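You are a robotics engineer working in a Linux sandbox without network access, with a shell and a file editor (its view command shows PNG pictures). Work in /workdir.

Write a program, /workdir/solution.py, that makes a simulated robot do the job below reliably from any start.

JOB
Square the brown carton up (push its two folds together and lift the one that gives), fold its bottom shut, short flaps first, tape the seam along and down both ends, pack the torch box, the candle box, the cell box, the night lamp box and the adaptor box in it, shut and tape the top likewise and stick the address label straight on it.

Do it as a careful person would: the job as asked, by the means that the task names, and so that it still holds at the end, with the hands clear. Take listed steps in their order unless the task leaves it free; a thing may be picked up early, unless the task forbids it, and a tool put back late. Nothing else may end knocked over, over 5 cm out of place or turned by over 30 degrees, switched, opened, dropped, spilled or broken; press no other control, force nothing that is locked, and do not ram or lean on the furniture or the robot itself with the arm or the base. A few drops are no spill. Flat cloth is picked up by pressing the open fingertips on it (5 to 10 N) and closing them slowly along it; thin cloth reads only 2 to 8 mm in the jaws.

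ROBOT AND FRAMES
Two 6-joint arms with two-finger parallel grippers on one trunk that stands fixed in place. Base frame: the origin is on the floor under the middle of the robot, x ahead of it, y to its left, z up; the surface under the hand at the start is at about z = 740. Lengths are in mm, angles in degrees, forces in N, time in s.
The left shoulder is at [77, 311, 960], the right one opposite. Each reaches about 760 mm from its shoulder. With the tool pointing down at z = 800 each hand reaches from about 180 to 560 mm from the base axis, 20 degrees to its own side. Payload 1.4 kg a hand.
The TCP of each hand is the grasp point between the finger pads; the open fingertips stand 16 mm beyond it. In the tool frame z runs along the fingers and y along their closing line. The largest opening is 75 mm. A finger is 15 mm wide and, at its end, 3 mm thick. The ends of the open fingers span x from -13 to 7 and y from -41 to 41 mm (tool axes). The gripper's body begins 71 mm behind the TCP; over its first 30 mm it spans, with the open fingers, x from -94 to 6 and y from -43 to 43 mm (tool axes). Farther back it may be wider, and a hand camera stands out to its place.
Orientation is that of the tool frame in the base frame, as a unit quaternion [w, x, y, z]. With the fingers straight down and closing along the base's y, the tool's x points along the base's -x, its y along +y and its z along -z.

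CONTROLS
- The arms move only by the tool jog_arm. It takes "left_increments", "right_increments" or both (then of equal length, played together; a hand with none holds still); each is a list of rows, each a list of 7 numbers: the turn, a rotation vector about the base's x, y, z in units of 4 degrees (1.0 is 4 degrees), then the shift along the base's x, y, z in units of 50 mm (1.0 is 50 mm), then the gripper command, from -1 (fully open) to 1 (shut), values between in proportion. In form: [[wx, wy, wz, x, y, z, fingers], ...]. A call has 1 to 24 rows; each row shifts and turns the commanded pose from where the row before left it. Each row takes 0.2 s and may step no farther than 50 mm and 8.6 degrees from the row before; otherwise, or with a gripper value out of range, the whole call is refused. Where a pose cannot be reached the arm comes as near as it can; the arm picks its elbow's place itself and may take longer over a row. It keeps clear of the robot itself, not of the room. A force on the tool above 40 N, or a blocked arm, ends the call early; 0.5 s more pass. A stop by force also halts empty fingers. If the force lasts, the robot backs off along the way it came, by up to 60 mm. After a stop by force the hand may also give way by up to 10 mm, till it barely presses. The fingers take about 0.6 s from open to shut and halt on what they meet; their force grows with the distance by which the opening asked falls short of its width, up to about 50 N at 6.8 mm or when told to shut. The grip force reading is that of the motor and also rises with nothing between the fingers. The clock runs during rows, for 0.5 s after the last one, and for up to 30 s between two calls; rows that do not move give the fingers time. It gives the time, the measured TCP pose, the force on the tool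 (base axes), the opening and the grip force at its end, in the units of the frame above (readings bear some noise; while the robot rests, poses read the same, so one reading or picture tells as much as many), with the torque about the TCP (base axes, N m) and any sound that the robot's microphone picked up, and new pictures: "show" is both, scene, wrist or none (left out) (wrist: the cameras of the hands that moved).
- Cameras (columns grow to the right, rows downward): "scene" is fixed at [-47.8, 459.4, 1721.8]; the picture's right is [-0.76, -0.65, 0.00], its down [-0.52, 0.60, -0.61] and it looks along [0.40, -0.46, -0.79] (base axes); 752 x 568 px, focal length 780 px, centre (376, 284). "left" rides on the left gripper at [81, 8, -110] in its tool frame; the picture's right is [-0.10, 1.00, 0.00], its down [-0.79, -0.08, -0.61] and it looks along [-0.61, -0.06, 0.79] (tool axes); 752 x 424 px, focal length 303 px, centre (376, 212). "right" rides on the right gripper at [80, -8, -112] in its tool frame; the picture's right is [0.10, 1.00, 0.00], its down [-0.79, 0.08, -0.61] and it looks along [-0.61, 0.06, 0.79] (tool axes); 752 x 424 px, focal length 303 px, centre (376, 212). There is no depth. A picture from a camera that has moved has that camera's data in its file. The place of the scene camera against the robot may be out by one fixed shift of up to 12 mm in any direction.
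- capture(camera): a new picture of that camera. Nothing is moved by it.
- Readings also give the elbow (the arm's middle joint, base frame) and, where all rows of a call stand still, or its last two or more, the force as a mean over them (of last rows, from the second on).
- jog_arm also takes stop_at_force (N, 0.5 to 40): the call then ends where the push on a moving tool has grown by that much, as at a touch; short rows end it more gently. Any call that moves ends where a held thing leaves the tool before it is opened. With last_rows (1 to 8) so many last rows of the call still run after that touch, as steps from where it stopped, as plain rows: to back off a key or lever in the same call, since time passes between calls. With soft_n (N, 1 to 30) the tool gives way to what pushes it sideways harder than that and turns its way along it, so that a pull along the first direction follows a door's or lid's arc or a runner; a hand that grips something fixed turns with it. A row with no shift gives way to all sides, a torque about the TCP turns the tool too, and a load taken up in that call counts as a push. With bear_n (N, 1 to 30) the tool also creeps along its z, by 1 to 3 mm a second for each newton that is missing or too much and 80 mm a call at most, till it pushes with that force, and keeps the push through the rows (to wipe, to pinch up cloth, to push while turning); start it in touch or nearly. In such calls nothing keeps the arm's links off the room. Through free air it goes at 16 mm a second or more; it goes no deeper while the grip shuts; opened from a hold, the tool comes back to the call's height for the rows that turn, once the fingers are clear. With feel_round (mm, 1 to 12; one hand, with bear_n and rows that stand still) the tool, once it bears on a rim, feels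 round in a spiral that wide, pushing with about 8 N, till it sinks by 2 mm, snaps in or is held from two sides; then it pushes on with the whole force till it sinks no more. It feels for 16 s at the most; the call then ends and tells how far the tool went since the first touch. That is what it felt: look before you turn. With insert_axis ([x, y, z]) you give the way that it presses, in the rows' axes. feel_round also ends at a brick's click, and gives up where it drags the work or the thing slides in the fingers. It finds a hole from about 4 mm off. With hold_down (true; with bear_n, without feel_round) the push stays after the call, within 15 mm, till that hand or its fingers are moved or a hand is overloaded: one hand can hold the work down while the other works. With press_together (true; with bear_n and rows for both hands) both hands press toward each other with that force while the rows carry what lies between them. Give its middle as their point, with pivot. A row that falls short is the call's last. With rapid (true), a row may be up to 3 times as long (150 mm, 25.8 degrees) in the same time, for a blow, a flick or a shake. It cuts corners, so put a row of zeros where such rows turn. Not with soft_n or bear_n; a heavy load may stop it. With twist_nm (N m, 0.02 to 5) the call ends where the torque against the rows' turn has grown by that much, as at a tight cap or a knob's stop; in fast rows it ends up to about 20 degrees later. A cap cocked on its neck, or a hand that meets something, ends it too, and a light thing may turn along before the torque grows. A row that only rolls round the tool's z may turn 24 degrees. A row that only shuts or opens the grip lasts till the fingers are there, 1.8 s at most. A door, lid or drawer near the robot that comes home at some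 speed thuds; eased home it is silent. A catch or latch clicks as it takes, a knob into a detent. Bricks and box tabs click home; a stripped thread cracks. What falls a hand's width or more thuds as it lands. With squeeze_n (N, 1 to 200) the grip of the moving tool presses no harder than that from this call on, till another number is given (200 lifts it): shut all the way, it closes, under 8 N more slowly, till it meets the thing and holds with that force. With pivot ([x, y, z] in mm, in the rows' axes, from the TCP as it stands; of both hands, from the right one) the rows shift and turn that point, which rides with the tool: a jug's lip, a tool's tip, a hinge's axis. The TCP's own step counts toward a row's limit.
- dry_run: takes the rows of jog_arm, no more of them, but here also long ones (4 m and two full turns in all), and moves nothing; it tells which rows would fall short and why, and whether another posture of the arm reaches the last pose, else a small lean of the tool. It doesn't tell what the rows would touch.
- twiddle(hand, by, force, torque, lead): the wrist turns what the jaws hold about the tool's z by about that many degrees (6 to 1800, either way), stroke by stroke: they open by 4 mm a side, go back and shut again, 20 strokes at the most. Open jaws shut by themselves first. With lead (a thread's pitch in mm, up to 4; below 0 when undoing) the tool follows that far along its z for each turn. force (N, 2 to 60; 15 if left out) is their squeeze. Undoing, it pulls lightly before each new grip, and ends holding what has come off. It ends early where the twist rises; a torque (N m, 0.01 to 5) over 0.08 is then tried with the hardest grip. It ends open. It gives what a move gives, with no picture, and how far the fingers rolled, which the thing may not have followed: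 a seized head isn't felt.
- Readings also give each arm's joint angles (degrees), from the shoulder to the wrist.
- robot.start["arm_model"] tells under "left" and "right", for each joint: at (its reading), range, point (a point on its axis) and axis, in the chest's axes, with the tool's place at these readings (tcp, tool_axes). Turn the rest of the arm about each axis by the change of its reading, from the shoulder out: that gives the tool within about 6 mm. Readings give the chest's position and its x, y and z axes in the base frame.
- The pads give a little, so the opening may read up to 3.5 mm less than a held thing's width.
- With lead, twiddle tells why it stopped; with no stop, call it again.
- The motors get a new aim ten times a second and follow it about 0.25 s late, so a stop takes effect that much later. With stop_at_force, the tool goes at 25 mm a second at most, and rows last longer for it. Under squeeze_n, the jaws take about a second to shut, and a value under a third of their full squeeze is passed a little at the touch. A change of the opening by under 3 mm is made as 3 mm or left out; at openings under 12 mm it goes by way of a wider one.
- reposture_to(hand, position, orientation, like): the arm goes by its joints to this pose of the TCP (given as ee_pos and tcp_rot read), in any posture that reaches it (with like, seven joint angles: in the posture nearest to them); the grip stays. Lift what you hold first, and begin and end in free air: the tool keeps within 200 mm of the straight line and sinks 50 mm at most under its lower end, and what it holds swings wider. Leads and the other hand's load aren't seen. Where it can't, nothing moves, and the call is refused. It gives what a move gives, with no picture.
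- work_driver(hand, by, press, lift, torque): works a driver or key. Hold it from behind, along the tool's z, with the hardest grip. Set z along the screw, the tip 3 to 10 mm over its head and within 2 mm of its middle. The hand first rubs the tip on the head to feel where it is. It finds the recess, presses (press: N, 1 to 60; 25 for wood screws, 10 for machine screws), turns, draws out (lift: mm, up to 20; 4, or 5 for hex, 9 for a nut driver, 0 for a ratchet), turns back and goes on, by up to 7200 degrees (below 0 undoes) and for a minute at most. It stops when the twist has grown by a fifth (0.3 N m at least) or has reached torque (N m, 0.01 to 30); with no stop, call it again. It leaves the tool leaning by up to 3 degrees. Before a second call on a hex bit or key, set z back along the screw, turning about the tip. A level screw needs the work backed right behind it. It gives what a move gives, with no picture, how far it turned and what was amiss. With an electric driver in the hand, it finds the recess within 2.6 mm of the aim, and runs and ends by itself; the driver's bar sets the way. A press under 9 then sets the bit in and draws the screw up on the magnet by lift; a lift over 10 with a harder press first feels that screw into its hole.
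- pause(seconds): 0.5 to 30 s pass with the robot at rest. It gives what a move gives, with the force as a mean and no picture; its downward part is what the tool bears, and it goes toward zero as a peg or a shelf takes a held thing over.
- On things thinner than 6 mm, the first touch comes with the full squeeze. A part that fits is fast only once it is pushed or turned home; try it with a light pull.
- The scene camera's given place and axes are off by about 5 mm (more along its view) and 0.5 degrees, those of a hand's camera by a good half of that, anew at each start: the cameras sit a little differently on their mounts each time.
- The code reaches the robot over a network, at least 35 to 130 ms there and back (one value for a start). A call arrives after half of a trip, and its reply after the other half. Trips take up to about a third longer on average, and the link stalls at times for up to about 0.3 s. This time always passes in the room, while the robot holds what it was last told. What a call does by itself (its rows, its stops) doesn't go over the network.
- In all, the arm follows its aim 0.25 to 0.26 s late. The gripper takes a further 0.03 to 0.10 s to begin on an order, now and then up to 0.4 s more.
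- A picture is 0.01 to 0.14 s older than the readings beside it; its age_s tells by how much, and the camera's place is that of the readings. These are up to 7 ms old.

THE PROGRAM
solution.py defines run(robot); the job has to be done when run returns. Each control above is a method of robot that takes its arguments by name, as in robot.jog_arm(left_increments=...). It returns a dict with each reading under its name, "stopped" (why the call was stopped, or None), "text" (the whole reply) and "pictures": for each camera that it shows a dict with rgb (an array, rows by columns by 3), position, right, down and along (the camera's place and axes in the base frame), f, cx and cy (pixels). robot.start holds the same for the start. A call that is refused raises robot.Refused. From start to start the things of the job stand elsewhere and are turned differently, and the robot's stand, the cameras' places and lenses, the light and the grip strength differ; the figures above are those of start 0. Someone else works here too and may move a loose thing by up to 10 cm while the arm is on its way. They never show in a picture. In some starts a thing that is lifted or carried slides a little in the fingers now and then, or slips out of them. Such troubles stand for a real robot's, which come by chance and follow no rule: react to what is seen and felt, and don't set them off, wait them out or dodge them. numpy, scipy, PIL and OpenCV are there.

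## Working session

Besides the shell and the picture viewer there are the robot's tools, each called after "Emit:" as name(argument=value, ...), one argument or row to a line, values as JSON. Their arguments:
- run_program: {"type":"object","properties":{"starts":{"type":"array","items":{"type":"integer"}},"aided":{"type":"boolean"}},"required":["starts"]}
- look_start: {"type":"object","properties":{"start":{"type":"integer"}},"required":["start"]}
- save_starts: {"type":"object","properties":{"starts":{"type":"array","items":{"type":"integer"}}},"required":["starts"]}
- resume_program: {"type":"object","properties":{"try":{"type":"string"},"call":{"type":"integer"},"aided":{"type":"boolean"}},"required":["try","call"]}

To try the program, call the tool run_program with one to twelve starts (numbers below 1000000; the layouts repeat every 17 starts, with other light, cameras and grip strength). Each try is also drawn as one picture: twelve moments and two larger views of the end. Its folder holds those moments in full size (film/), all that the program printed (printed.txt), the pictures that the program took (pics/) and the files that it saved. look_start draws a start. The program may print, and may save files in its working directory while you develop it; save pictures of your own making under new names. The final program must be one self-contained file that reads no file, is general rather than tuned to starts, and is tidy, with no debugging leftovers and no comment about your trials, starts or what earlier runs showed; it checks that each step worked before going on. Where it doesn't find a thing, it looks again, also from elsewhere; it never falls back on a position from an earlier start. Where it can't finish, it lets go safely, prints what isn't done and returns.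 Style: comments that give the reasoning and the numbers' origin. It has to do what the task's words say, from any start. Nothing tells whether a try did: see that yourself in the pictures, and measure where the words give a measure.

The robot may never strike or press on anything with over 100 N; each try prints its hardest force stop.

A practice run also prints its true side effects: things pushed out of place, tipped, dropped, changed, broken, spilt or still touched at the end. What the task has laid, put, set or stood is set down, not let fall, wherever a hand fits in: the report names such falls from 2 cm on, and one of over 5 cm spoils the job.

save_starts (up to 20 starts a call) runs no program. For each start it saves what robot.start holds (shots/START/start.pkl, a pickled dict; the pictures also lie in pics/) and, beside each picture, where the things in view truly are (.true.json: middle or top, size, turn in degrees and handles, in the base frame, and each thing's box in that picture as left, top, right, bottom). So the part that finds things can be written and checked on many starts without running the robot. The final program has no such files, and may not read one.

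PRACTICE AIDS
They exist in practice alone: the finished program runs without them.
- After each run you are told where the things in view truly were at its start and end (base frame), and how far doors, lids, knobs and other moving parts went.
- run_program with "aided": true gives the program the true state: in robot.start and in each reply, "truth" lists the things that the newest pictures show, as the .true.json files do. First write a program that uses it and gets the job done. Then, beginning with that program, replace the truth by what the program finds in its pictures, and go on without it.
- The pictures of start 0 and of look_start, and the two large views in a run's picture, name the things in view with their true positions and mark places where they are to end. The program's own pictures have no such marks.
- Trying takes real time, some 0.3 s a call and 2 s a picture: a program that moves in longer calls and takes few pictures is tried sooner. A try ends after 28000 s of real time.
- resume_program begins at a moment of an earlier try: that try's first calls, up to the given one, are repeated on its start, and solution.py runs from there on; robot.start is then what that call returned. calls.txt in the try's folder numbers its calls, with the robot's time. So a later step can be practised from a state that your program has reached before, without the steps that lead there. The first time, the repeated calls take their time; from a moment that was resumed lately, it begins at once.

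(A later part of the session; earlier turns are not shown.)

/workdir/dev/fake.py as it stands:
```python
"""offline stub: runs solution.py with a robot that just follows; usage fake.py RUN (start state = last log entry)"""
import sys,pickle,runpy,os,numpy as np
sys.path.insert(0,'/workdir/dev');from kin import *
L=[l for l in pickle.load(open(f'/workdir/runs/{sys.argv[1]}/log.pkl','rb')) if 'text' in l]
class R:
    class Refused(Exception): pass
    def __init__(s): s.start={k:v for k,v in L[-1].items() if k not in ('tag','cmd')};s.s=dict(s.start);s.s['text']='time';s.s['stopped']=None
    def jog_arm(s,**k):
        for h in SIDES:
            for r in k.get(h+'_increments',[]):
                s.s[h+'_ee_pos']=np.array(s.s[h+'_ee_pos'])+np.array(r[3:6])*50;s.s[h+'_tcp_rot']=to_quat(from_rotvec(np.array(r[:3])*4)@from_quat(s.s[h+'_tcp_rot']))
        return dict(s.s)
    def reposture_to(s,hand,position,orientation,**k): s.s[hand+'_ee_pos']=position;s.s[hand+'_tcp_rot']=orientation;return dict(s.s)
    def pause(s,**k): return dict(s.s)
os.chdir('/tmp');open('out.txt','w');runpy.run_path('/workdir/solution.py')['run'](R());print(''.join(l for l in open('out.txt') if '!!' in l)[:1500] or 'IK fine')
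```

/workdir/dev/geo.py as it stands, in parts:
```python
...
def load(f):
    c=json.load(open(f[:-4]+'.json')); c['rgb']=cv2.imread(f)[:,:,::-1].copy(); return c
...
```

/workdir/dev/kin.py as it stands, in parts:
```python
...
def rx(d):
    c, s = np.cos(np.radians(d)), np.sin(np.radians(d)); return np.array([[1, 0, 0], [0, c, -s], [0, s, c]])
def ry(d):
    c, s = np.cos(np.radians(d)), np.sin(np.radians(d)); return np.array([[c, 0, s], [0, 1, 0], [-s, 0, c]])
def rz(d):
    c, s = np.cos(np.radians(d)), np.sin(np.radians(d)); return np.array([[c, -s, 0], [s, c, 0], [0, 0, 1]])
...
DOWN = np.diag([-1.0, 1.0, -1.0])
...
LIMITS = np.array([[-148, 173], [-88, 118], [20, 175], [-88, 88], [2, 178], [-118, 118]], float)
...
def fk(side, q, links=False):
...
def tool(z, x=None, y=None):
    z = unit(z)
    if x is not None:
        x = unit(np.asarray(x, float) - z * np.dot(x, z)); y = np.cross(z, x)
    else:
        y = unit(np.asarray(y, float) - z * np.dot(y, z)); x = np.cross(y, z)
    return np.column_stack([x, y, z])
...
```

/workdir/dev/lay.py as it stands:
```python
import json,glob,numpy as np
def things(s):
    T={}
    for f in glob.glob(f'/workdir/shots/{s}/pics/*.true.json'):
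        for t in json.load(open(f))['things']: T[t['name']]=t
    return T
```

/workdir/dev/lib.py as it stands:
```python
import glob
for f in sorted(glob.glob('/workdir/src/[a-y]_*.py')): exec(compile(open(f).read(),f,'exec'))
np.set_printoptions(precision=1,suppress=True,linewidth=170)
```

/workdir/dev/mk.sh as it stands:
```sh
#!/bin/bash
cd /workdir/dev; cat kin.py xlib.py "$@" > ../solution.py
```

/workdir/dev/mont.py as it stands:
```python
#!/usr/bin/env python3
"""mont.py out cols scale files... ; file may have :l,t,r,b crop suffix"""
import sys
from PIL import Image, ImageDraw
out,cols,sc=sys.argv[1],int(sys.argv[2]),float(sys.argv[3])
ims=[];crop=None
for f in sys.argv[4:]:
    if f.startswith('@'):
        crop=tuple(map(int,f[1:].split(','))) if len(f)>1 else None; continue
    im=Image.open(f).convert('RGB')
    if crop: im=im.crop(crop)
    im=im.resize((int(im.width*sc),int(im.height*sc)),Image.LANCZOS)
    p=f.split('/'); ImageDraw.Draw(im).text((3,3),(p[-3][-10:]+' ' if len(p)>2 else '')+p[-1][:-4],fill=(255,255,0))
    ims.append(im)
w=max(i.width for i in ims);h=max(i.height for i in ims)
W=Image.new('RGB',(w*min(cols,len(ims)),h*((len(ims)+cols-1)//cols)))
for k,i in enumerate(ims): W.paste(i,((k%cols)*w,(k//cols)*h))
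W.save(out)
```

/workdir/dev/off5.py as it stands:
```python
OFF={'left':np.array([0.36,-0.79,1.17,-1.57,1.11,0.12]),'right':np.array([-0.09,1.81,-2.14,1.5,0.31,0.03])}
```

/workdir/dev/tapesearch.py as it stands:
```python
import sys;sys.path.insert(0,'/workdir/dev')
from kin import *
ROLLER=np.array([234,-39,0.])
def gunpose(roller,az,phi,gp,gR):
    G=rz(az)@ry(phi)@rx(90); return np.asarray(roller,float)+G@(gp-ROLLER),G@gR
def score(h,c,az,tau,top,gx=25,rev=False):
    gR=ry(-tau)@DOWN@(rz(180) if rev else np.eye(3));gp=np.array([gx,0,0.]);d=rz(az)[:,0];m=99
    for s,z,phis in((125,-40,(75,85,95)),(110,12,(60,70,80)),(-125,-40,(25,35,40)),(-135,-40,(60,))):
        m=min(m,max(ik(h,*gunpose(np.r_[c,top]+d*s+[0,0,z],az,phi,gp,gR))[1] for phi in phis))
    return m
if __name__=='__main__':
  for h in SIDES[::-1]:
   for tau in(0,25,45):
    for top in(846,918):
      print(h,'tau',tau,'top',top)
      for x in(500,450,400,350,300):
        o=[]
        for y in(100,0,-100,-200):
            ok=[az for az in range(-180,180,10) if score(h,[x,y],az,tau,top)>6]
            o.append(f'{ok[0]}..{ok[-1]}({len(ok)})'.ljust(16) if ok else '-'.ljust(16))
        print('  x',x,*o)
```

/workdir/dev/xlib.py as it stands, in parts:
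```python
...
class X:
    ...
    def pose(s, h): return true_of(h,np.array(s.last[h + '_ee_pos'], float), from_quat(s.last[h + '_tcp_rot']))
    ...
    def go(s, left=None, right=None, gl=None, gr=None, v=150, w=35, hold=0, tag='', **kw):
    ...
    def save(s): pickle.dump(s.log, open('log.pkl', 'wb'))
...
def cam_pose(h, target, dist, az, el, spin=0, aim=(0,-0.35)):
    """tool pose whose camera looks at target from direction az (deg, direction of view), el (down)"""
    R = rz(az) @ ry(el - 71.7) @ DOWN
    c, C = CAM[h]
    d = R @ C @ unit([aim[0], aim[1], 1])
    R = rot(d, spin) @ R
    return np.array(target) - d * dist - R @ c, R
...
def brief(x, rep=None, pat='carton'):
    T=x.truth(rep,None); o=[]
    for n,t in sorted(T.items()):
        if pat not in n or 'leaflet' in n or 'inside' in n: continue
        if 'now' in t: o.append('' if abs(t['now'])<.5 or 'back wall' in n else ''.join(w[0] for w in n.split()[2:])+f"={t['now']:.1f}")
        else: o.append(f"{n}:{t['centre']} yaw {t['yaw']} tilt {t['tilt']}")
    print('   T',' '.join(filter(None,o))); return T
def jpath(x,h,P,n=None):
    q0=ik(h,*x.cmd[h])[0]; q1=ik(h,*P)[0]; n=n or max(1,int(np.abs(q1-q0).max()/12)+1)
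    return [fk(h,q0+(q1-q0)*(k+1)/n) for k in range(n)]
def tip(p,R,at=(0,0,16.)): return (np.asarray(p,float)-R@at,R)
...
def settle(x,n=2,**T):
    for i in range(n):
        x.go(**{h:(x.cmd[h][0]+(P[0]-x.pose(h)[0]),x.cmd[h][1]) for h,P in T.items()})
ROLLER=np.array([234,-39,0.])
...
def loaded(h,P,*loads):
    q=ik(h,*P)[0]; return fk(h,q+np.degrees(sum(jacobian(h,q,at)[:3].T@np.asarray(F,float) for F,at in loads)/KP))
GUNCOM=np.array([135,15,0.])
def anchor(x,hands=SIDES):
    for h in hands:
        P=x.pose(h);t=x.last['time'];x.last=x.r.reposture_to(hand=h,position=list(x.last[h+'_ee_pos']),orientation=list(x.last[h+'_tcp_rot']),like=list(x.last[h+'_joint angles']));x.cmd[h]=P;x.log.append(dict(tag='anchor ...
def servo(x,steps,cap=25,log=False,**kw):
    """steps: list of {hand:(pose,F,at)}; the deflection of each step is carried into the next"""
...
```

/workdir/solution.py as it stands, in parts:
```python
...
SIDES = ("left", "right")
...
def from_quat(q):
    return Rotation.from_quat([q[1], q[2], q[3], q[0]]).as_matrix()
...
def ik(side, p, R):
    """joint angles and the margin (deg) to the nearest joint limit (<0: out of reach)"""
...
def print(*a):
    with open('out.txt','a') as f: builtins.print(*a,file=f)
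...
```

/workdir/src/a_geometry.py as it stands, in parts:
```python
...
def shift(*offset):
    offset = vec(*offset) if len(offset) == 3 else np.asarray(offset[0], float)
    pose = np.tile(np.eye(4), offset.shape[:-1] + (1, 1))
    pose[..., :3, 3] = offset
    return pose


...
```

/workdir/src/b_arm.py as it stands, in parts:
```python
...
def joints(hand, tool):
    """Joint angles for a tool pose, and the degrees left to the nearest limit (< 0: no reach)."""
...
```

View /tmp/m.png

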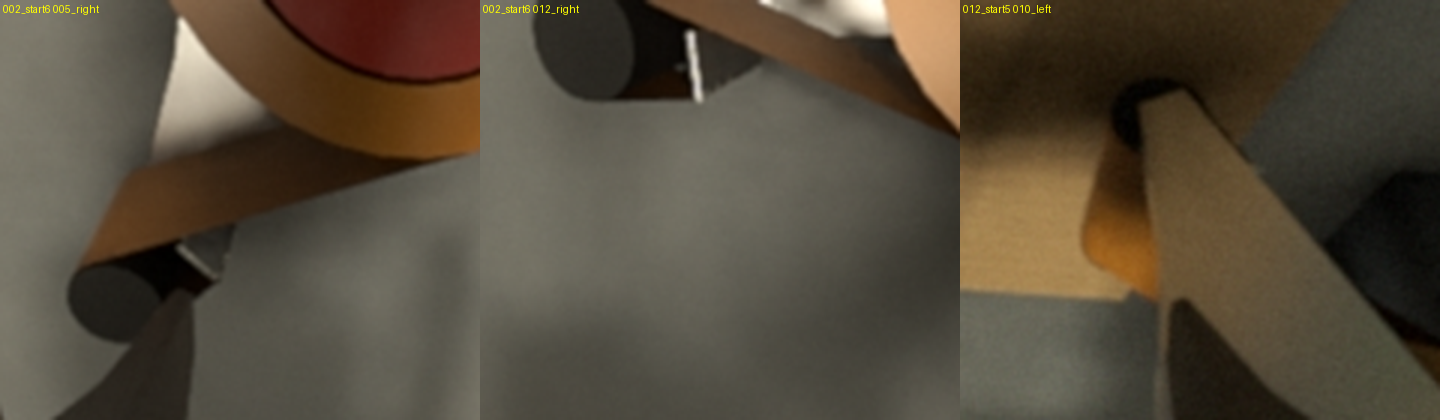

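```bash
cd /workdir && cat > /tmp/fr.py <<'E'
import sys,pickle,numpy as np
sys.path.insert(0,'dev');from kin import *
np.set_printoptions(precision=2,suppress=True,linewidth=170)
for run in ('005_start6','005_start9','005_start5'):
    L=pickle.load(open(f'runs/{run}/log.pkl','rb'))
    src=open(f'runs/{run}/solution.py').read()
    print(run,len(L),'OFF' in src)
    for h in SIDES:
        prev=None;D=[];E=[]
        for l in L:
            if 'cmd' not in l: continue
            qc=ik(h,*l['cmd'][h])[0];q=ik(h,np.array(l[h+'_ee_pos']),from_quat(l[h+'_tcp_rot']))[0]
            if prev is not None and np.abs(qc-prev).max()>1: D.append(qc-prev);E.append(qc-q)
            prev=qc
        D=np.array(D);E=np.array(E)
        o=[]
        for j in range(6):
            p=E[D[:,j]>3,j];n=E[D[:,j]<-3,j]
            o.append(f'{np.median(p):.2f}±{np.std(p):.2f}/{np.median(n):.2f}±{np.std(n):.2f}')
        print(h,len(D),*o)
E
python /tmp/fr.py
```

```text
005_start6 44 False
left 17 0.24±0.08/-0.17±1.13 1.11±0.37/-0.66±0.27 0.14±0.38/-1.08±0.87 0.81±0.73/-0.20±0.24 0.39±0.10/-0.50±1.70 0.59±7.47/-0.16±0.13
right 17 0.30±1.38/-0.30±1.34 1.14±0.44/-0.53±0.72 0.55±1.82/-1.01±1.38 0.33±1.26/-0.44±1.41 0.36±1.02/-0.54±0.76 0.57±15.14/-0.25±13.18
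005_start9 39 False
left 17 0.24±0.16/-0.22±0.48 0.93±0.76/-0.65±0.33 -0.23±0.64/-0.88±1.06 0.47±0.68/-0.14±0.45 0.38±0.18/-0.54±0.21 0.34±3.96/-0.36±0.34
right 17 0.21±2.27/-0.04±0.94 0.52±0.54/-0.70±0.37 0.17±1.90/-0.75±0.43 0.35±0.58/-0.11±2.22 0.33±2.95/-0.27±0.87 0.54±3.75/-0.18±15.11
005_start5 38 False
left 17 0.16±0.14/-0.17±0.49 0.67±0.26/-0.58±1.53 0.37±1.68/-0.46±0.15 0.29±0.13/-0.37±0.85 0.36±0.13/-0.31±0.52 0.54±0.24/-0.29±7.21
right 17 0.06±0.09/-0.24±0.20 0.47±0.29/-0.76±0.25 0.52±0.28/-0.04±0.46 0.17±0.23/-0.37±0.20 0.18±0.19/-0.26±0.10 0.14±0.11/-0.45±0.11
```

```bash
cd /workdir && cat > dev/e18.py <<'E'
def run(robot):
    x = X(robot);anchor(x)
    A=rz(83);c=np.array([386,4,917.])
    W=lambda a,b,z: c+A@[a,b,z]
    RR=tool(A@[.35,-.12,-.9],x=A@[-1,0,0]);RL=tool(A@[-.35,-.12,-.9],x=A@[1,0,0])
    def arc(s,t,F,r=60):
        at=np.array((np.interp(t,[100,120],[-13,7]),0,16))
        t=np.radians(t);n=np.array([-s*np.cos(t),0,-np.sin(t)])
        return tip(W(*(np.array([s*(110-r*np.sin(t)),0,-4+r*np.cos(t)])-3.5*n)),RL if s>0 else RR,at),A@n*F,at
    def fold(ts,*a,**k): servo(x,[dict(right=arc(-1,t,*a),left=arc(1,t,*a)) for t in ts],log=True,**k);'show' in k and brief(x)
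    fold((50,),0);fold((75,100),3);fold((120,135,150),4,48,show='scene');robot.pause(seconds=8);fold((150,),4,48,show='scene')
    del x.I;fold((120,90,50),0,50,show='scene')
    x.go(right=(x.cmd['right'][0]+[0,-20,90],x.cmd['right'][1]),left=[(x.cmd['left'][0]+[0,20,90],x.cmd['left'][1])])
    x.go(left=jpath(x,'left',tip([400,200,1020],rz(-30)@ry(-40)@DOWN)))
    G=lambda z:(W(0,77,z),A@ry(-30)@DOWN)
    x.go(right=jpath(x,'right',G(115)),gr=40);x.go(right=G(62));x.go(gr=0,hold=3,tag='pinch');x.go(right=G(100))
    A=rz(12);c=np.array([410,-100,917.])
    x.go(right=jpath(x,'right',G(100)));x.go(right=G(60),v=40);x.go(gr=40,hold=3);x.go(right=G(115),show='scene');T=brief(x)
    if abs(T['brown carton']['yaw']+168)<10: A=rz(T['brown carton']['yaw']+180);c=np.array(T['brown carton']['centre'])+A@[0,-77,51]
    RR=A@rx(25)@ry(-15)@DOWN;RL=A@rx(-30)@ry(-15)@DOWN;at=np.array((-3,0,16))
    def arc(s,t,F,r=55,out=6.5):
        t=np.radians(t);n=np.array([0,-s*np.cos(t),-np.sin(t)])
        return tip(W(*(np.array([0,s*(75-r*np.sin(t)),r*np.cos(t)])-out*n)),RL if s>0 else RR,at),A@n*F,at
    x.go(right=jpath(x,'right',arc(-1,0,0,110,40)[0]),left=jpath(x,'left',arc(1,0,0,110,40)[0]),gr=0);del x.I
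    fold((0,),0,64,30);fold((0,),0,64);fold((7,15,25,40),5,64,show='scene');fold((55,70,80,88),5,58,show='both');robot.pause(seconds=8)
    del x.I;fold((70,45),0,show='both')
    fold((30,),0,90,40)
    x.save()
E
dev/mk.sh off5.py e18.py; python dev/fake.py 019_start5
```

```text
IK fine
```

Emit:
resume_program(
  try="019_start5",
  call=49,
  aided=true,
)

```text
start 5: the program ran to its end; ended at 171 s after 38 calls; force stops 0; side effects: none; picture: runs/023_start5/film.png
truly, at the start (base frame, mm): brown carton middle [410.0, 35.0, 742.0], turned -90.0 degrees; torch box middle [402.0, 399.0, 759.0], turned -8.0 degrees; brown carton inside top [365.0, 35.0, 818.0], turned -90.0 degrees; candle box middle [284.0, 288.0, 755.0], turned 93.0 degrees; cell box middle [648.0, 256.0, 752.0], turned -21.0 degrees; night lamp box middle [490.0, 240.0, 760.0], turned -4.0 degrees; adaptor box middle [606.0, 55.0, 760.0], turned -100.0 degrees; address label middle [630.0, -210.0, 815.0], turned -90.0 degrees; brown carton back bottom flap middle [321.0, -115.0, 751.0], turned to 0.0 degrees (shut 90.0, open 0.0); brown carton front bottom flap middle [321.0, 35.0, 742.0], turned to 0.0 degrees (shut 90.0, open 0.0); brown carton left bottom flap middle [325.0, 70.0, 748.0], turned to 0.0 degrees (shut 90.0, open 0.0); brown carton back wall middle [410.0, -115.0, 751.0], turned to 178.0 degrees (shut 90.0, open 0.0); brown carton left wall middle [410.0, 70.0, 748.0], turned to 2.0 degrees (shut 90.0, open 0.0); brown carton back top flap middle [499.0, -115.0, 751.0], turned to 0.0 degrees (shut 90.0, open 0.0); brown carton front top flap middle [499.0, 35.0, 742.0], turned to 0.0 degrees (shut 90.0, open 0.0); brown carton left top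 flap middle [495.0, 70.0, 748.0], turned to 0.0 degrees (shut 90.0, open 0.0)
truly, at the end (base frame, mm): brown carton middle [396.0, -24.0, 866.0], turned -170.0 degrees; torch box middle [402.0, 399.0, 759.0], turned -8.0 degrees; candle box middle [284.0, 288.0, 755.0], turned 93.0 degrees; cell box middle [648.0, 256.0, 752.0], turned -21.0 degrees; night lamp box middle [490.0, 240.0, 760.0], turned -4.0 degrees; adaptor box middle [606.0, 55.0, 760.0], turned -100.0 degrees; address label middle [630.0, -210.0, 815.0], turned -90.0 degrees; brown carton front bottom flap middle [402.0, -52.0, 941.0], turned to 50.4 degrees (shut 90.0, open 0.0); brown carton back bottom flap middle [415.0, -147.0, 942.0], turned to 50.2 degrees (shut 90.0, open 0.0); brown carton right bottom flap middle [336.0, -114.0, 910.0], turned to 94.7 degrees (shut 90.0, open 0.0); brown carton left bottom flap middle [481.0, -85.0, 914.0], turned to 88.3 degrees (shut 90.0, open 0.0); brown carton back wall middle [420.0, -175.0, 866.0], turned to 91.7 degrees (shut 90.0, open 0.0); brown carton right wall middle [298.0, -120.0, 866.0], turned to 88.3 degrees (shut 90.0, open 0.0); brown carton front top flap middle [396.0, -23.0, 778.0], turned to -0.1 degrees (shut 90.0, open 0.0); brown carton back top flap middle [420.0, -174.0, 778.0], turned to 2.1 degrees (shut 90.0, open 0.0); brown carton right top flap middle [298.0, -120.0, 782.0], turned to 0.0 degrees (shut 90.0, open 0.0)
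truly, parts that move: brown carton back bottom flap turns from 90 (shut) to 0 (open) degrees: 0 at the start, 0 to 86.4 on the way, 50.2 at the end; brown carton front bottom flap turns from 90 (shut) to 0 (open) degrees: 0 at the start, -2.3 to 86.8 on the way, 50.4 at the end; brown carton left bottom flap turns from 90 (shut) to 0 (open) degrees: 0 at the start, 0 to 145 on the way, 88.3 at the end; brown carton back wall turns from 90 (shut) to 0 (open) degrees: 178 at the start, 91.6 to 178 on the way, 91.7 at the end; brown carton left wall turns from 90 (shut) to 0 (open) degrees: 2 at the start, 2 to 88.4 on the way, 88.3 at the end; brown carton back top flap turns from 90 (shut) to 0 (open) degrees: 0 at the start, 0 to 2.1 on the way, 2.1 at the end; brown carton front top flap turns from 90 (shut) to 0 (open) degrees: 0 at the start, -0.4 to 0.1 on the way, -0.1 at the end; brown carton left top flap turns from 90 (shut) to 0 (open) degrees: 0 at the start, 0 to 0 on the way, -0 at the end
```

```bash
cd /workdir && cut -c1-150 runs/023_start5/out.txt; tail -2 runs/023_start5/calls.txt | cut -c1-100; python dev/mont.py /tmp/m.png 2 0.8 $(ls runs/023_start5/pics/*scene.png | tail -2)
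```

```text
    0  r e[-2. -0.  0.] F[-3. -1. -1.] l e[-2. -1.  1.] F[-4.  2. -2.]
    0  r e[-2. -2. -6.] F[-3. -1. -0.] l e[-0.  4. -1.] F[ 1. -1.  3.]
    1  r e[-3. -6. -0.] F[2. 1. 3.] l e[-0.  6.  3.] F[-1.  0.  4.]
    0  r e[-0. -5. -1.] F[-1. -1.  1.] l e[ 3.  1. -3.] F[-1. -1.  4.]
    1  r e[ 0. -1.  0.] F[1. 0. 2.] l e[-4. -3. -3.] F[ 1. -2.  3.]
    2  r e[ 0.  1. -3.] F[2. 3. 2.] l e[ 3. -1. -1.] F[-0. -4.  2.]
   T brown carton:[310.0, 14.0, 866.0] yaw -97.0 tilt 90 bbf=1.4 fbf=1.2 lbf=142.4 lw=88.3 rbf=146.4 rw=88.3
    0  r e[ 1. -1. -0.] F[3. 4. 2.] l e[ 0.  2. -2.] F[ 3. -3.  1.]
   T brown carton:[310.0, 14.0, 866.0] yaw -97.0 tilt 90 bbf=1.4 fbf=1.2 lbf=145.0 lw=88.3 rbf=146.7 rw=88.3
    0  r e[ 2. -2.  3.] F[-3. -3. -0.] l e[2. 2. 0.] F[-2.  3.  0.]
    1  r e[-2.  6. -8.] F[ 0.  1. -1.] l e[-2. -5. -5.] F[ 0. -0. -2.]
    2  r e[-3. -3. -2.] F[-1.  0. -2.] l e[-1.  2. -1.] F[-3.  1. -2.]
   T brown carton:[309.0, 15.0, 866.0] yaw -97.0 tilt 90 bbf=1.4 fbf=1.2 lbf=86.6 lw=88.2 rbf=94.8 rw=88.2
#17 pinch r p 311,12,975 e 2,-1,-4 -1,0,0 F 2,3,1 w 2.6 
   T brown carton:[391.0, -21.0, 866.0] yaw -167.0 tilt 90 bbf=1.4 lbf=86.5 lw=88.1 rbf=94.7 rw=88.1
    0  r e[ 2. -2. -2.] F[ 1. -0.  1.] l e[1. 1. 5.] F[ 1. -0.  1.]
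    0  r e[-1.  2. -0.] F[4. 0. 2.] l e[-4.  3. -6.] F[-3.  2. -2.]
    0  r e[-3.  2. -0.] F[ 4. -4.  1.] l e[ 2. -5. -2.] F[-3.  6. -1.]
    1  r e[-1. -2. -1.] F[ 6. -6.  3.] l e[-1.  5. -4.] F[-3.  7. -0.]
    2  r e[-0. -5. -0.] F[ 3. -5.  4.] l e[-2.  8. -2.] F[-5. 11.  0.]
    3  r e[ 1. -4. -0.] F[ 2. -5.  4.] l e[-3.  6. -3.] F[-3.  9.  2.]
   T brown carton:[396.0, -22.0, 866.0] yaw -170.0 tilt 90 bbf=35.3 fbf=35.5 lbf=87.5 lw=88.3 rbf=94.7 rw=88.3
    0  r e[0. 0. 1.] F[ 1. -4.  4.] l e[-2. -1.  1.] F[-5.  8.  3.]
    1  r e[ 1. -1.  1.] F[ 1. -3.  6.] l e[-2.  1.  2.] F[-2.  5.  4.]
    2  r e[ 1. -1.  1.] F[ 1. -2.  6.] l e[-1. -1. -1.] F[-1.  2.  5.]
    3  r e[ 1. -1. -2.] F[ 4. -1.  6.] l e[ 0. -1.  0.] F[0. 3. 5.]
   T brown carton:[397.0, -24.0, 866.0] yaw -170.0 tilt 90 bbf=85.5 fbf=86.4 lbf=89.6 lw=88.3 rbf=94.7 rw=88.3
    0  r e[ 1.  1. -2.] F[-2. -0. -1.] l e[ 3. -4.  1.] F[ 2. -1.  1.]
    1  r e[-2. -2. -4.] F[-1.  0. -1.] l e[-2. -0. -6.] F[ 2. -3. -1.]
   T brown carton:[396.0, -24.0, 866.0] yaw -170.0 tilt 90 bbf=50.2 btf=2.1 fbf=50.4 lbf=88.3 lw=88.3 rbf=94.7 rw=88.3
    0  r e[-1.  0.  7.] F[ 0. -0. -0.] l e[-2.  2. -3.] F[ 0. -2. -1.]
86 169.5 s jog_arm
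87 170.9 s jog_arm
```

View /tmp/m.png

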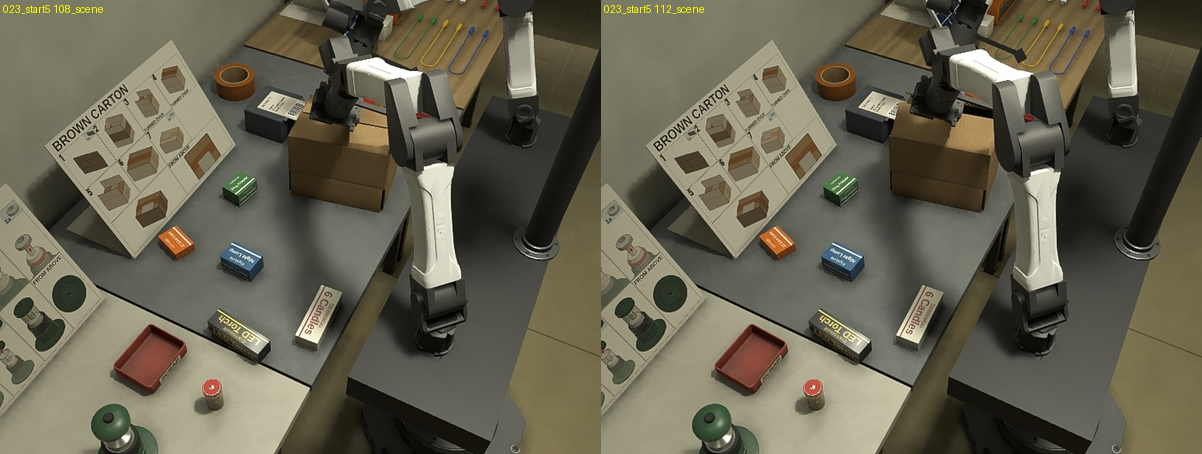

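```bash
cd /workdir
cd dev; python - <<'E'
from tapesearch import *
np.set_printoptions(precision=0,suppress=True)
for tau in (25,35,45):
 for gx in (25,45):
  gR=ry(-tau)@DOWN;gp=np.array([gx,0,0.]);az=10;d=rz(az)[:,0];o=[]
  for s,z in((126,-55),(126,0),(110,12),(0,12),(-110,12),(-126,0),(-126,-55)):
        ok=[phi for phi in range(-30,170,5) if ik('right',*gunpose(np.r_[408,-100,921]+d*s+[0,0,z],az,phi,gp,gR))[1]>3]
        o.append(f'{s},{z}:{ok[0]}..{ok[-1]}' if ok else '-')
  print(tau,gx,*o)
E
```

```text
25 25 126,-55:10..75 126,0:5..70 110,12:5..70 0,12:10..75 -110,12:-10..75 -126,0:-15..75 -126,-55:-15..95
25 45 126,-55:10..75 126,0:5..70 110,12:0..70 0,12:10..80 -110,12:-5..80 -126,0:-10..85 -126,-55:-10..100
35 25 126,-55:10..75 126,0:5..65 110,12:5..70 0,12:15..75 -110,12:-15..75 -126,0:-25..80 -126,-55:-25..95
35 45 126,-55:10..75 126,0:5..70 110,12:5..70 0,12:15..80 -110,12:15..80 -126,0:-15..85 -126,-55:-15..100
45 25 126,-55:10..75 126,0:5..65 110,12:5..65 0,12:15..75 -110,12:-30..75 -126,0:-30..75 -126,-55:-30..90
45 45 126,-55:10..75 126,0:5..70 110,12:5..70 0,12:15..75 -110,12:-20..80 -126,0:-25..80 -126,-55:-25..95
```

```bash
cd /workdir && cat > dev/t0.py <<'E'
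A=rz(10);c=np.array([408,-100,921.]);W=lambda a,b,z: c+A@[a,b,z]
gR=ry(-35)@DOWN;gp=np.array([40,0,-2.])
def gstep(x,s,z,phi,F=(0,0),gain=1,b=0,show=None,**k):
    if not hasattr(x,'J'): x.J=np.zeros(6)
    P=gunpose(W(s,b,z),10,phi,gp,gR);q=ik('right',*P)[0]
    q1=ik('right',*loaded('right',P,([0,0,4.],gR.T@(GUNCOM-gp)),(A@[F[0],0,F[1]],gR.T@(ROLLER-gp))))[0]
    qq=np.clip(q1+x.J,LIMITS[:,0]+1+OFF['right'],LIMITS[:,1]-1+OFF['right'])
    x.go(right=fk('right',qq),v=80,**({'left':x.cmd['left'],'show':show} if show else {}),**k)
    p,R=x.pose('right');x.J+=gain*(q-ik('right',p,R)[0]);G=A.T@R@gR.T
    print(len(x.log),(round(s),round(z),phi),'roller',A.T@(p+R@gR.T@(ROLLER-gp)-c),'phi %.0f'%np.degrees(np.arctan2(-G[2,0],G[0,0])),'ax',np.degrees(G[[0,2],2]),'F',A.T@x.last['right_contact_force'],x.last['right_width'])
    if show: brief(x);[print('    ',t) for t in x.last.get('truth',[]) if 'tape' in t['name']]
def lhold(s,z,yaw=-55,F=0):
    R=A@rz(yaw)@ry(-35)@DOWN;return tip(W(s,0,z),R,(7,0,16)),np.array([0,0,-F]),np.array((7,0,16))
E
cat > dev/e19.py <<'E'
def run(robot):
    x = X(robot);anchor(x)
    x.go(right=(x.cmd['right'][0]+[0,-60,20],x.cmd['right'][1]))
    H=np.array([346,-372,769.]);G=rz(2)
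    x.go(right=jpath(x,'right',(H+G@gp+[0,0,200],G@gR)),gr=75,gl=75)
    x.go(right=(H+G@gp+[0,0,60],G@gR),left=jpath(x,'left',lhold(-70,80)[0]))
    x.go(right=(H+G@gp,G@gR),v=80);settle(x,right=(H+G@gp,G@gR))
    x.go(gr=0,hold=5,tag='grip')
    x.go(right=(H+G@gp+[0,0,260],G@gR))
    servo(x,[dict(left=lhold(-70,z,F=F)) for z,F in ((55,0),(35,4),(18,9),(3,13),(1,14))],log=True,show='both');brief(x)
    x.go(right=jpath(x,'right',gunpose(W(170,0,50),10,60,gp,gR)))
    gstep(x,160,0,68);gstep(x,145,-45,75);gstep(x,135,-45,76,show='scene')
    gstep(x,125.5,-45,76,(-5,0),.5);gstep(x,125.5,-45,76,(-5,0),0,show='both')
    gstep(x,125.5,-22,74,(-5,2),.5);gstep(x,125.5,0,72,(-5,2),.5,show='both')
    gstep(x,122,8.5,70,(-5,-3),.5);gstep(x,113,12,68,(-2,-7),.5)
    gstep(x,85,12,65,(-3,-10),.5);gstep(x,55,12,65,(-3,-10),.5);gstep(x,25,12,65,(-3,-10),.5,show='both')
    x.go(left=[lhold(-70,60)[0],tip(W(-80,130,90),A@rz(-55)@ry(-35)@DOWN)])
    x.go(left=jpath(x,'left',cam_pose('left',W(70,0,0),270,-65,35)),show='both');brief(x)
    x.save()
E
dev/mk.sh off5.py t0.py e19.py; python dev/fake.py 023_start5
```

```text
!! IK right [ 523.9  -74.1 1122.2] (array([ 7.3, 54.9, 18.9, 87.9, 30.5, 84.9]), np.float64(-2.9007851117906673))
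!! IK right [ 541.8  -74.5 1050.5] (array([ 7.3, 62.2, 18.9, 88.5, 34.3, 85.5]), np.float64(-2.90078511179124))
!! IK right [ 541.4  -74.9 1052.8] (array([ 7.3, 61.9, 18.9, 88.5, 34.4, 85.4]), np.float64(-2.90078511179124))
!! IK right [ 522.4  -73.1 1126.6] (array([ 7.8, 53.3, 18.9, 88.5, 34. , 88.7]), np.float64(-2.90078511179124))
!! IK right [ 520.6  -75.7 1106.5] (array([ 7.5, 52.7, 24.1, 88.5, 34.2, 87. ]), np.float64(-0.49999999999992895))
!! IK right [ 510.8  -75.4 1142.8] (array([ 7.5, 49.9, 22.3, 88.5, 32.2, 86.9]), np.float64(-0.5000000000000568))
!! IK right [ 507.2  -78.2 1142.3] (array([ 7.3, 48.4, 24.6, 88.5, 33. , 86. ]), np.float64(-0.4999999999998721))
!! IK right [ 492.8  -86.3 1105.5] (array([ 7.1, 43.5, 38.4, 88.5, 37.8, 85.7]), np.float64(-0.4999999999999716))
```

```bash
cd /workdir && cat > dev/ts2.py <<'E'
exec(open('/workdir/dev/lib.py').read())
ROLLER=vec(234,-39,0)
def toolpose(C,s,z,phi,tau,rev,gx=30):
    return C@shift(s,0,z)@ry(phi)@rx(90)@shift(vec(gx,0,0)-ROLLER)@ry(-tau)@DOWN@rz(180*rev)
az=np.arange(-180,180,10.)
for rev,taus in ((0,(15,35,50)),(1,(0,25,50))):
 for tau in taus:
  for top in(848,921):
    print('rev',rev,'tau',tau,'top',top)
    for x in(550,500,450,400,350,300):
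        o=[]
        for y in(100,0,-100,-200):
            C=shift(x,y,top)@rz(az);m=np.full(len(az),99.)
            for s,z,phi in((140,-50,82),(126,0,72),(110,12,65),(0,12,50),(-126,-50,35),(-135,-50,60)):
                m=np.minimum(m,joints('right',toolpose(C,s,z,phi,tau,rev))[1])
            ok=az[m>6];o.append((f'{ok[0]:.0f}..{ok[-1]:.0f} m{m.max():.0f}' if len(ok) else '-').ljust(16))
        if any(a.strip()!='-' for a in o): print('  x',x,*o)
E
python dev/ts2.py; cd dev; python - <<'E'
from lay import *
for s in range(17):
    T=things(s);g=T.get('red tape gun');c=T['brown carton'];l=T.get('address label')
    if g and 'handles' in g:
        h=g['handles'][0];print(s,'gun',h[:2],g['yaw'],'rel',round(g['yaw']-np.degrees(np.arctan2(h[1]+300,h[0]-60))),'carton',c['centre'][:2],c['yaw'],'label',l and l['centre'][:2])
    else: print(s,g and g['centre'],c['centre'][:2],c['yaw'],l and l['centre'][:2])
E
```

```text
rev 0 tau 15 top 848
rev 0 tau 15 top 921
rev 0 tau 35 top 848
rev 0 tau 35 top 921
rev 0 tau 50 top 848
rev 0 tau 50 top 921
rev 1 tau 0 top 848
  x 550 -50..-30 m48     -70..-20 m40     -90..-40 m35     -100..-60 m30   
  x 500 -60..-10 m42     -70..-30 m35     -90..-40 m30     -110..-60 m25   
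  x 450 -60..-10 m37     -80..-30 m30     -90..-50 m20     -90..-60 m15    
  x 400 -60..-10 m33     -80..-30 m25     -70..-50 m16     -70..-70 m9     
  x 350 -60..-10 m32     -60..-30 m17     -50..-50 m8      -               
  x 300 -60..-10 m24     -50..-30 m13     -                -               
rev 1 tau 0 top 921
  x 550 -50..-30 m47     -70..-20 m50     -80..-30 m46     -100..-40 m43   
  x 500 -60..-20 m50     -70..-20 m44     -90..-30 m39     -110..-50 m34   
  x 450 -60..-10 m45     -80..-20 m40     -100..-40 m35    -110..-50 m28   
  x 400 -60..0 m44       -80..-20 m36     -100..-40 m26    -110..-50 m23   
  x 350 -60..0 m42       -80..-20 m31     -100..-40 m22    -110..-50 m16   
  x 300 -60..0 m38       -80..-20 m24     -90..-30 m16     -90..-50 m14    
rev 1 tau 25 top 848
  x 550 -40..-40 m21     -60..-30 m39     -70..-30 m41     -80..-40 m39    
  x 500 -40..-30 m38     -60..-20 m40     -70..-30 m35     -90..-40 m32    
  x 450 -40..-20 m40     -60..-10 m39     -70..-30 m30     -90..-40 m26    
  x 400 -40..0 m43       -60..-10 m34     -70..-30 m27     -90..-40 m21    
  x 350 -40..0 m36       -60..-10 m27     -70..-20 m20     -90..-30 m16    
  x 300 -40..0 m37       -50..-10 m25     -60..-10 m16     -80..-20 m12    
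rev 1 tau 25 top 921
  x 550 -                -50..-40 m37     -70..-40 m41     -80..-50 m39    
  x 500 -40..-40 m27     -60..-30 m39     -70..-30 m40     -80..-30 m34    
  x 450 -40..-30 m35     -60..-20 m41     -70..-20 m34     -90..-30 m31    
  x 400 -40..-10 m39     -60..-10 m34     -70..-10 m27     -90..-20 m23    
  x 350 -40..0 m41       -50..0 m32       -70..0 m23       -80..-20 m16    
  x 300 -40..10 m37      -50..10 m27      -60..0 m17       -70..-30 m12    
rev 1 tau 50 top 848
  x 550 -                -                -                -70..-60 m23    
  x 500 -                -                -50..-40 m26     -70..-40 m28    
  x 450 -                -40..-30 m26     -50..-20 m29     -70..-30 m27    
  x 400 -30..-30 m10     -40..-10 m29     -50..-10 m27     -60..-10 m25    
  x 350 -20..-20 m27     -30..0 m28       -40..10 m25      -50..-10 m25    
  x 300 -20..0 m27       -30..20 m26      -30..10 m25      -40..-20 m10    
rev 1 tau 50 top 921
  x 500 -                -                -                -60..-60 m20    
  x 450 -                -                -50..-40 m16     -60..-40 m22    
  x 400 -                -30..-30 m15     -40..-30 m23     -50..-30 m21    
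  x 350 -                -30..-20 m22     -30..-10 m20     -40..-30 m10    
  x 300 -20..-20 m11     -20..0 m22       -20..0 m13       -               
0 None [357.0, -87.0] -98.0 [618.0, -350.0]
1 None [285.0, -4.0] -91.0 [503.0, -177.0]
2 None [425.0, -13.0] -89.0 [654.0, -234.0]
3 None [467.0, -10.0] -82.0 [659.0, -273.0]
4 None [379.0, 41.0] -103.0 [538.0, -218.0]
5 None [410.0, 35.0] -90.0 [630.0, -210.0]
6 None [321.0, -77.0] -100.0 [560.0, -283.0]
7 None [459.0, -157.0] -89.0 [688.0, -383.0]
8 gun [325.0, -335.0] -11.0 rel -3 carton [432.0, 21.0] -119.0 label [601.0, -161.0]
9 None [360.0, -115.0] -90.0 [580.0, -360.0]
10 None [377.0, -76.0] -84.0 [677.0, -293.0]
11 None [460.0, -15.0] -90.0 [680.0, -260.0]
12 None [410.0, 35.0] -90.0 [630.0, -210.0]
13 None [467.0, -44.0] -91.0 [648.0, -293.0]
14 None [402.0, -146.0] -76.0 [704.0, -354.0]
15 None [377.0, -132.0] -66.0 [650.0, -359.0]
16 gun [446.0, -522.0] 2.0 rel 32 carton [510.0, -115.0] -90.0 label [730.0, -360.0]
```

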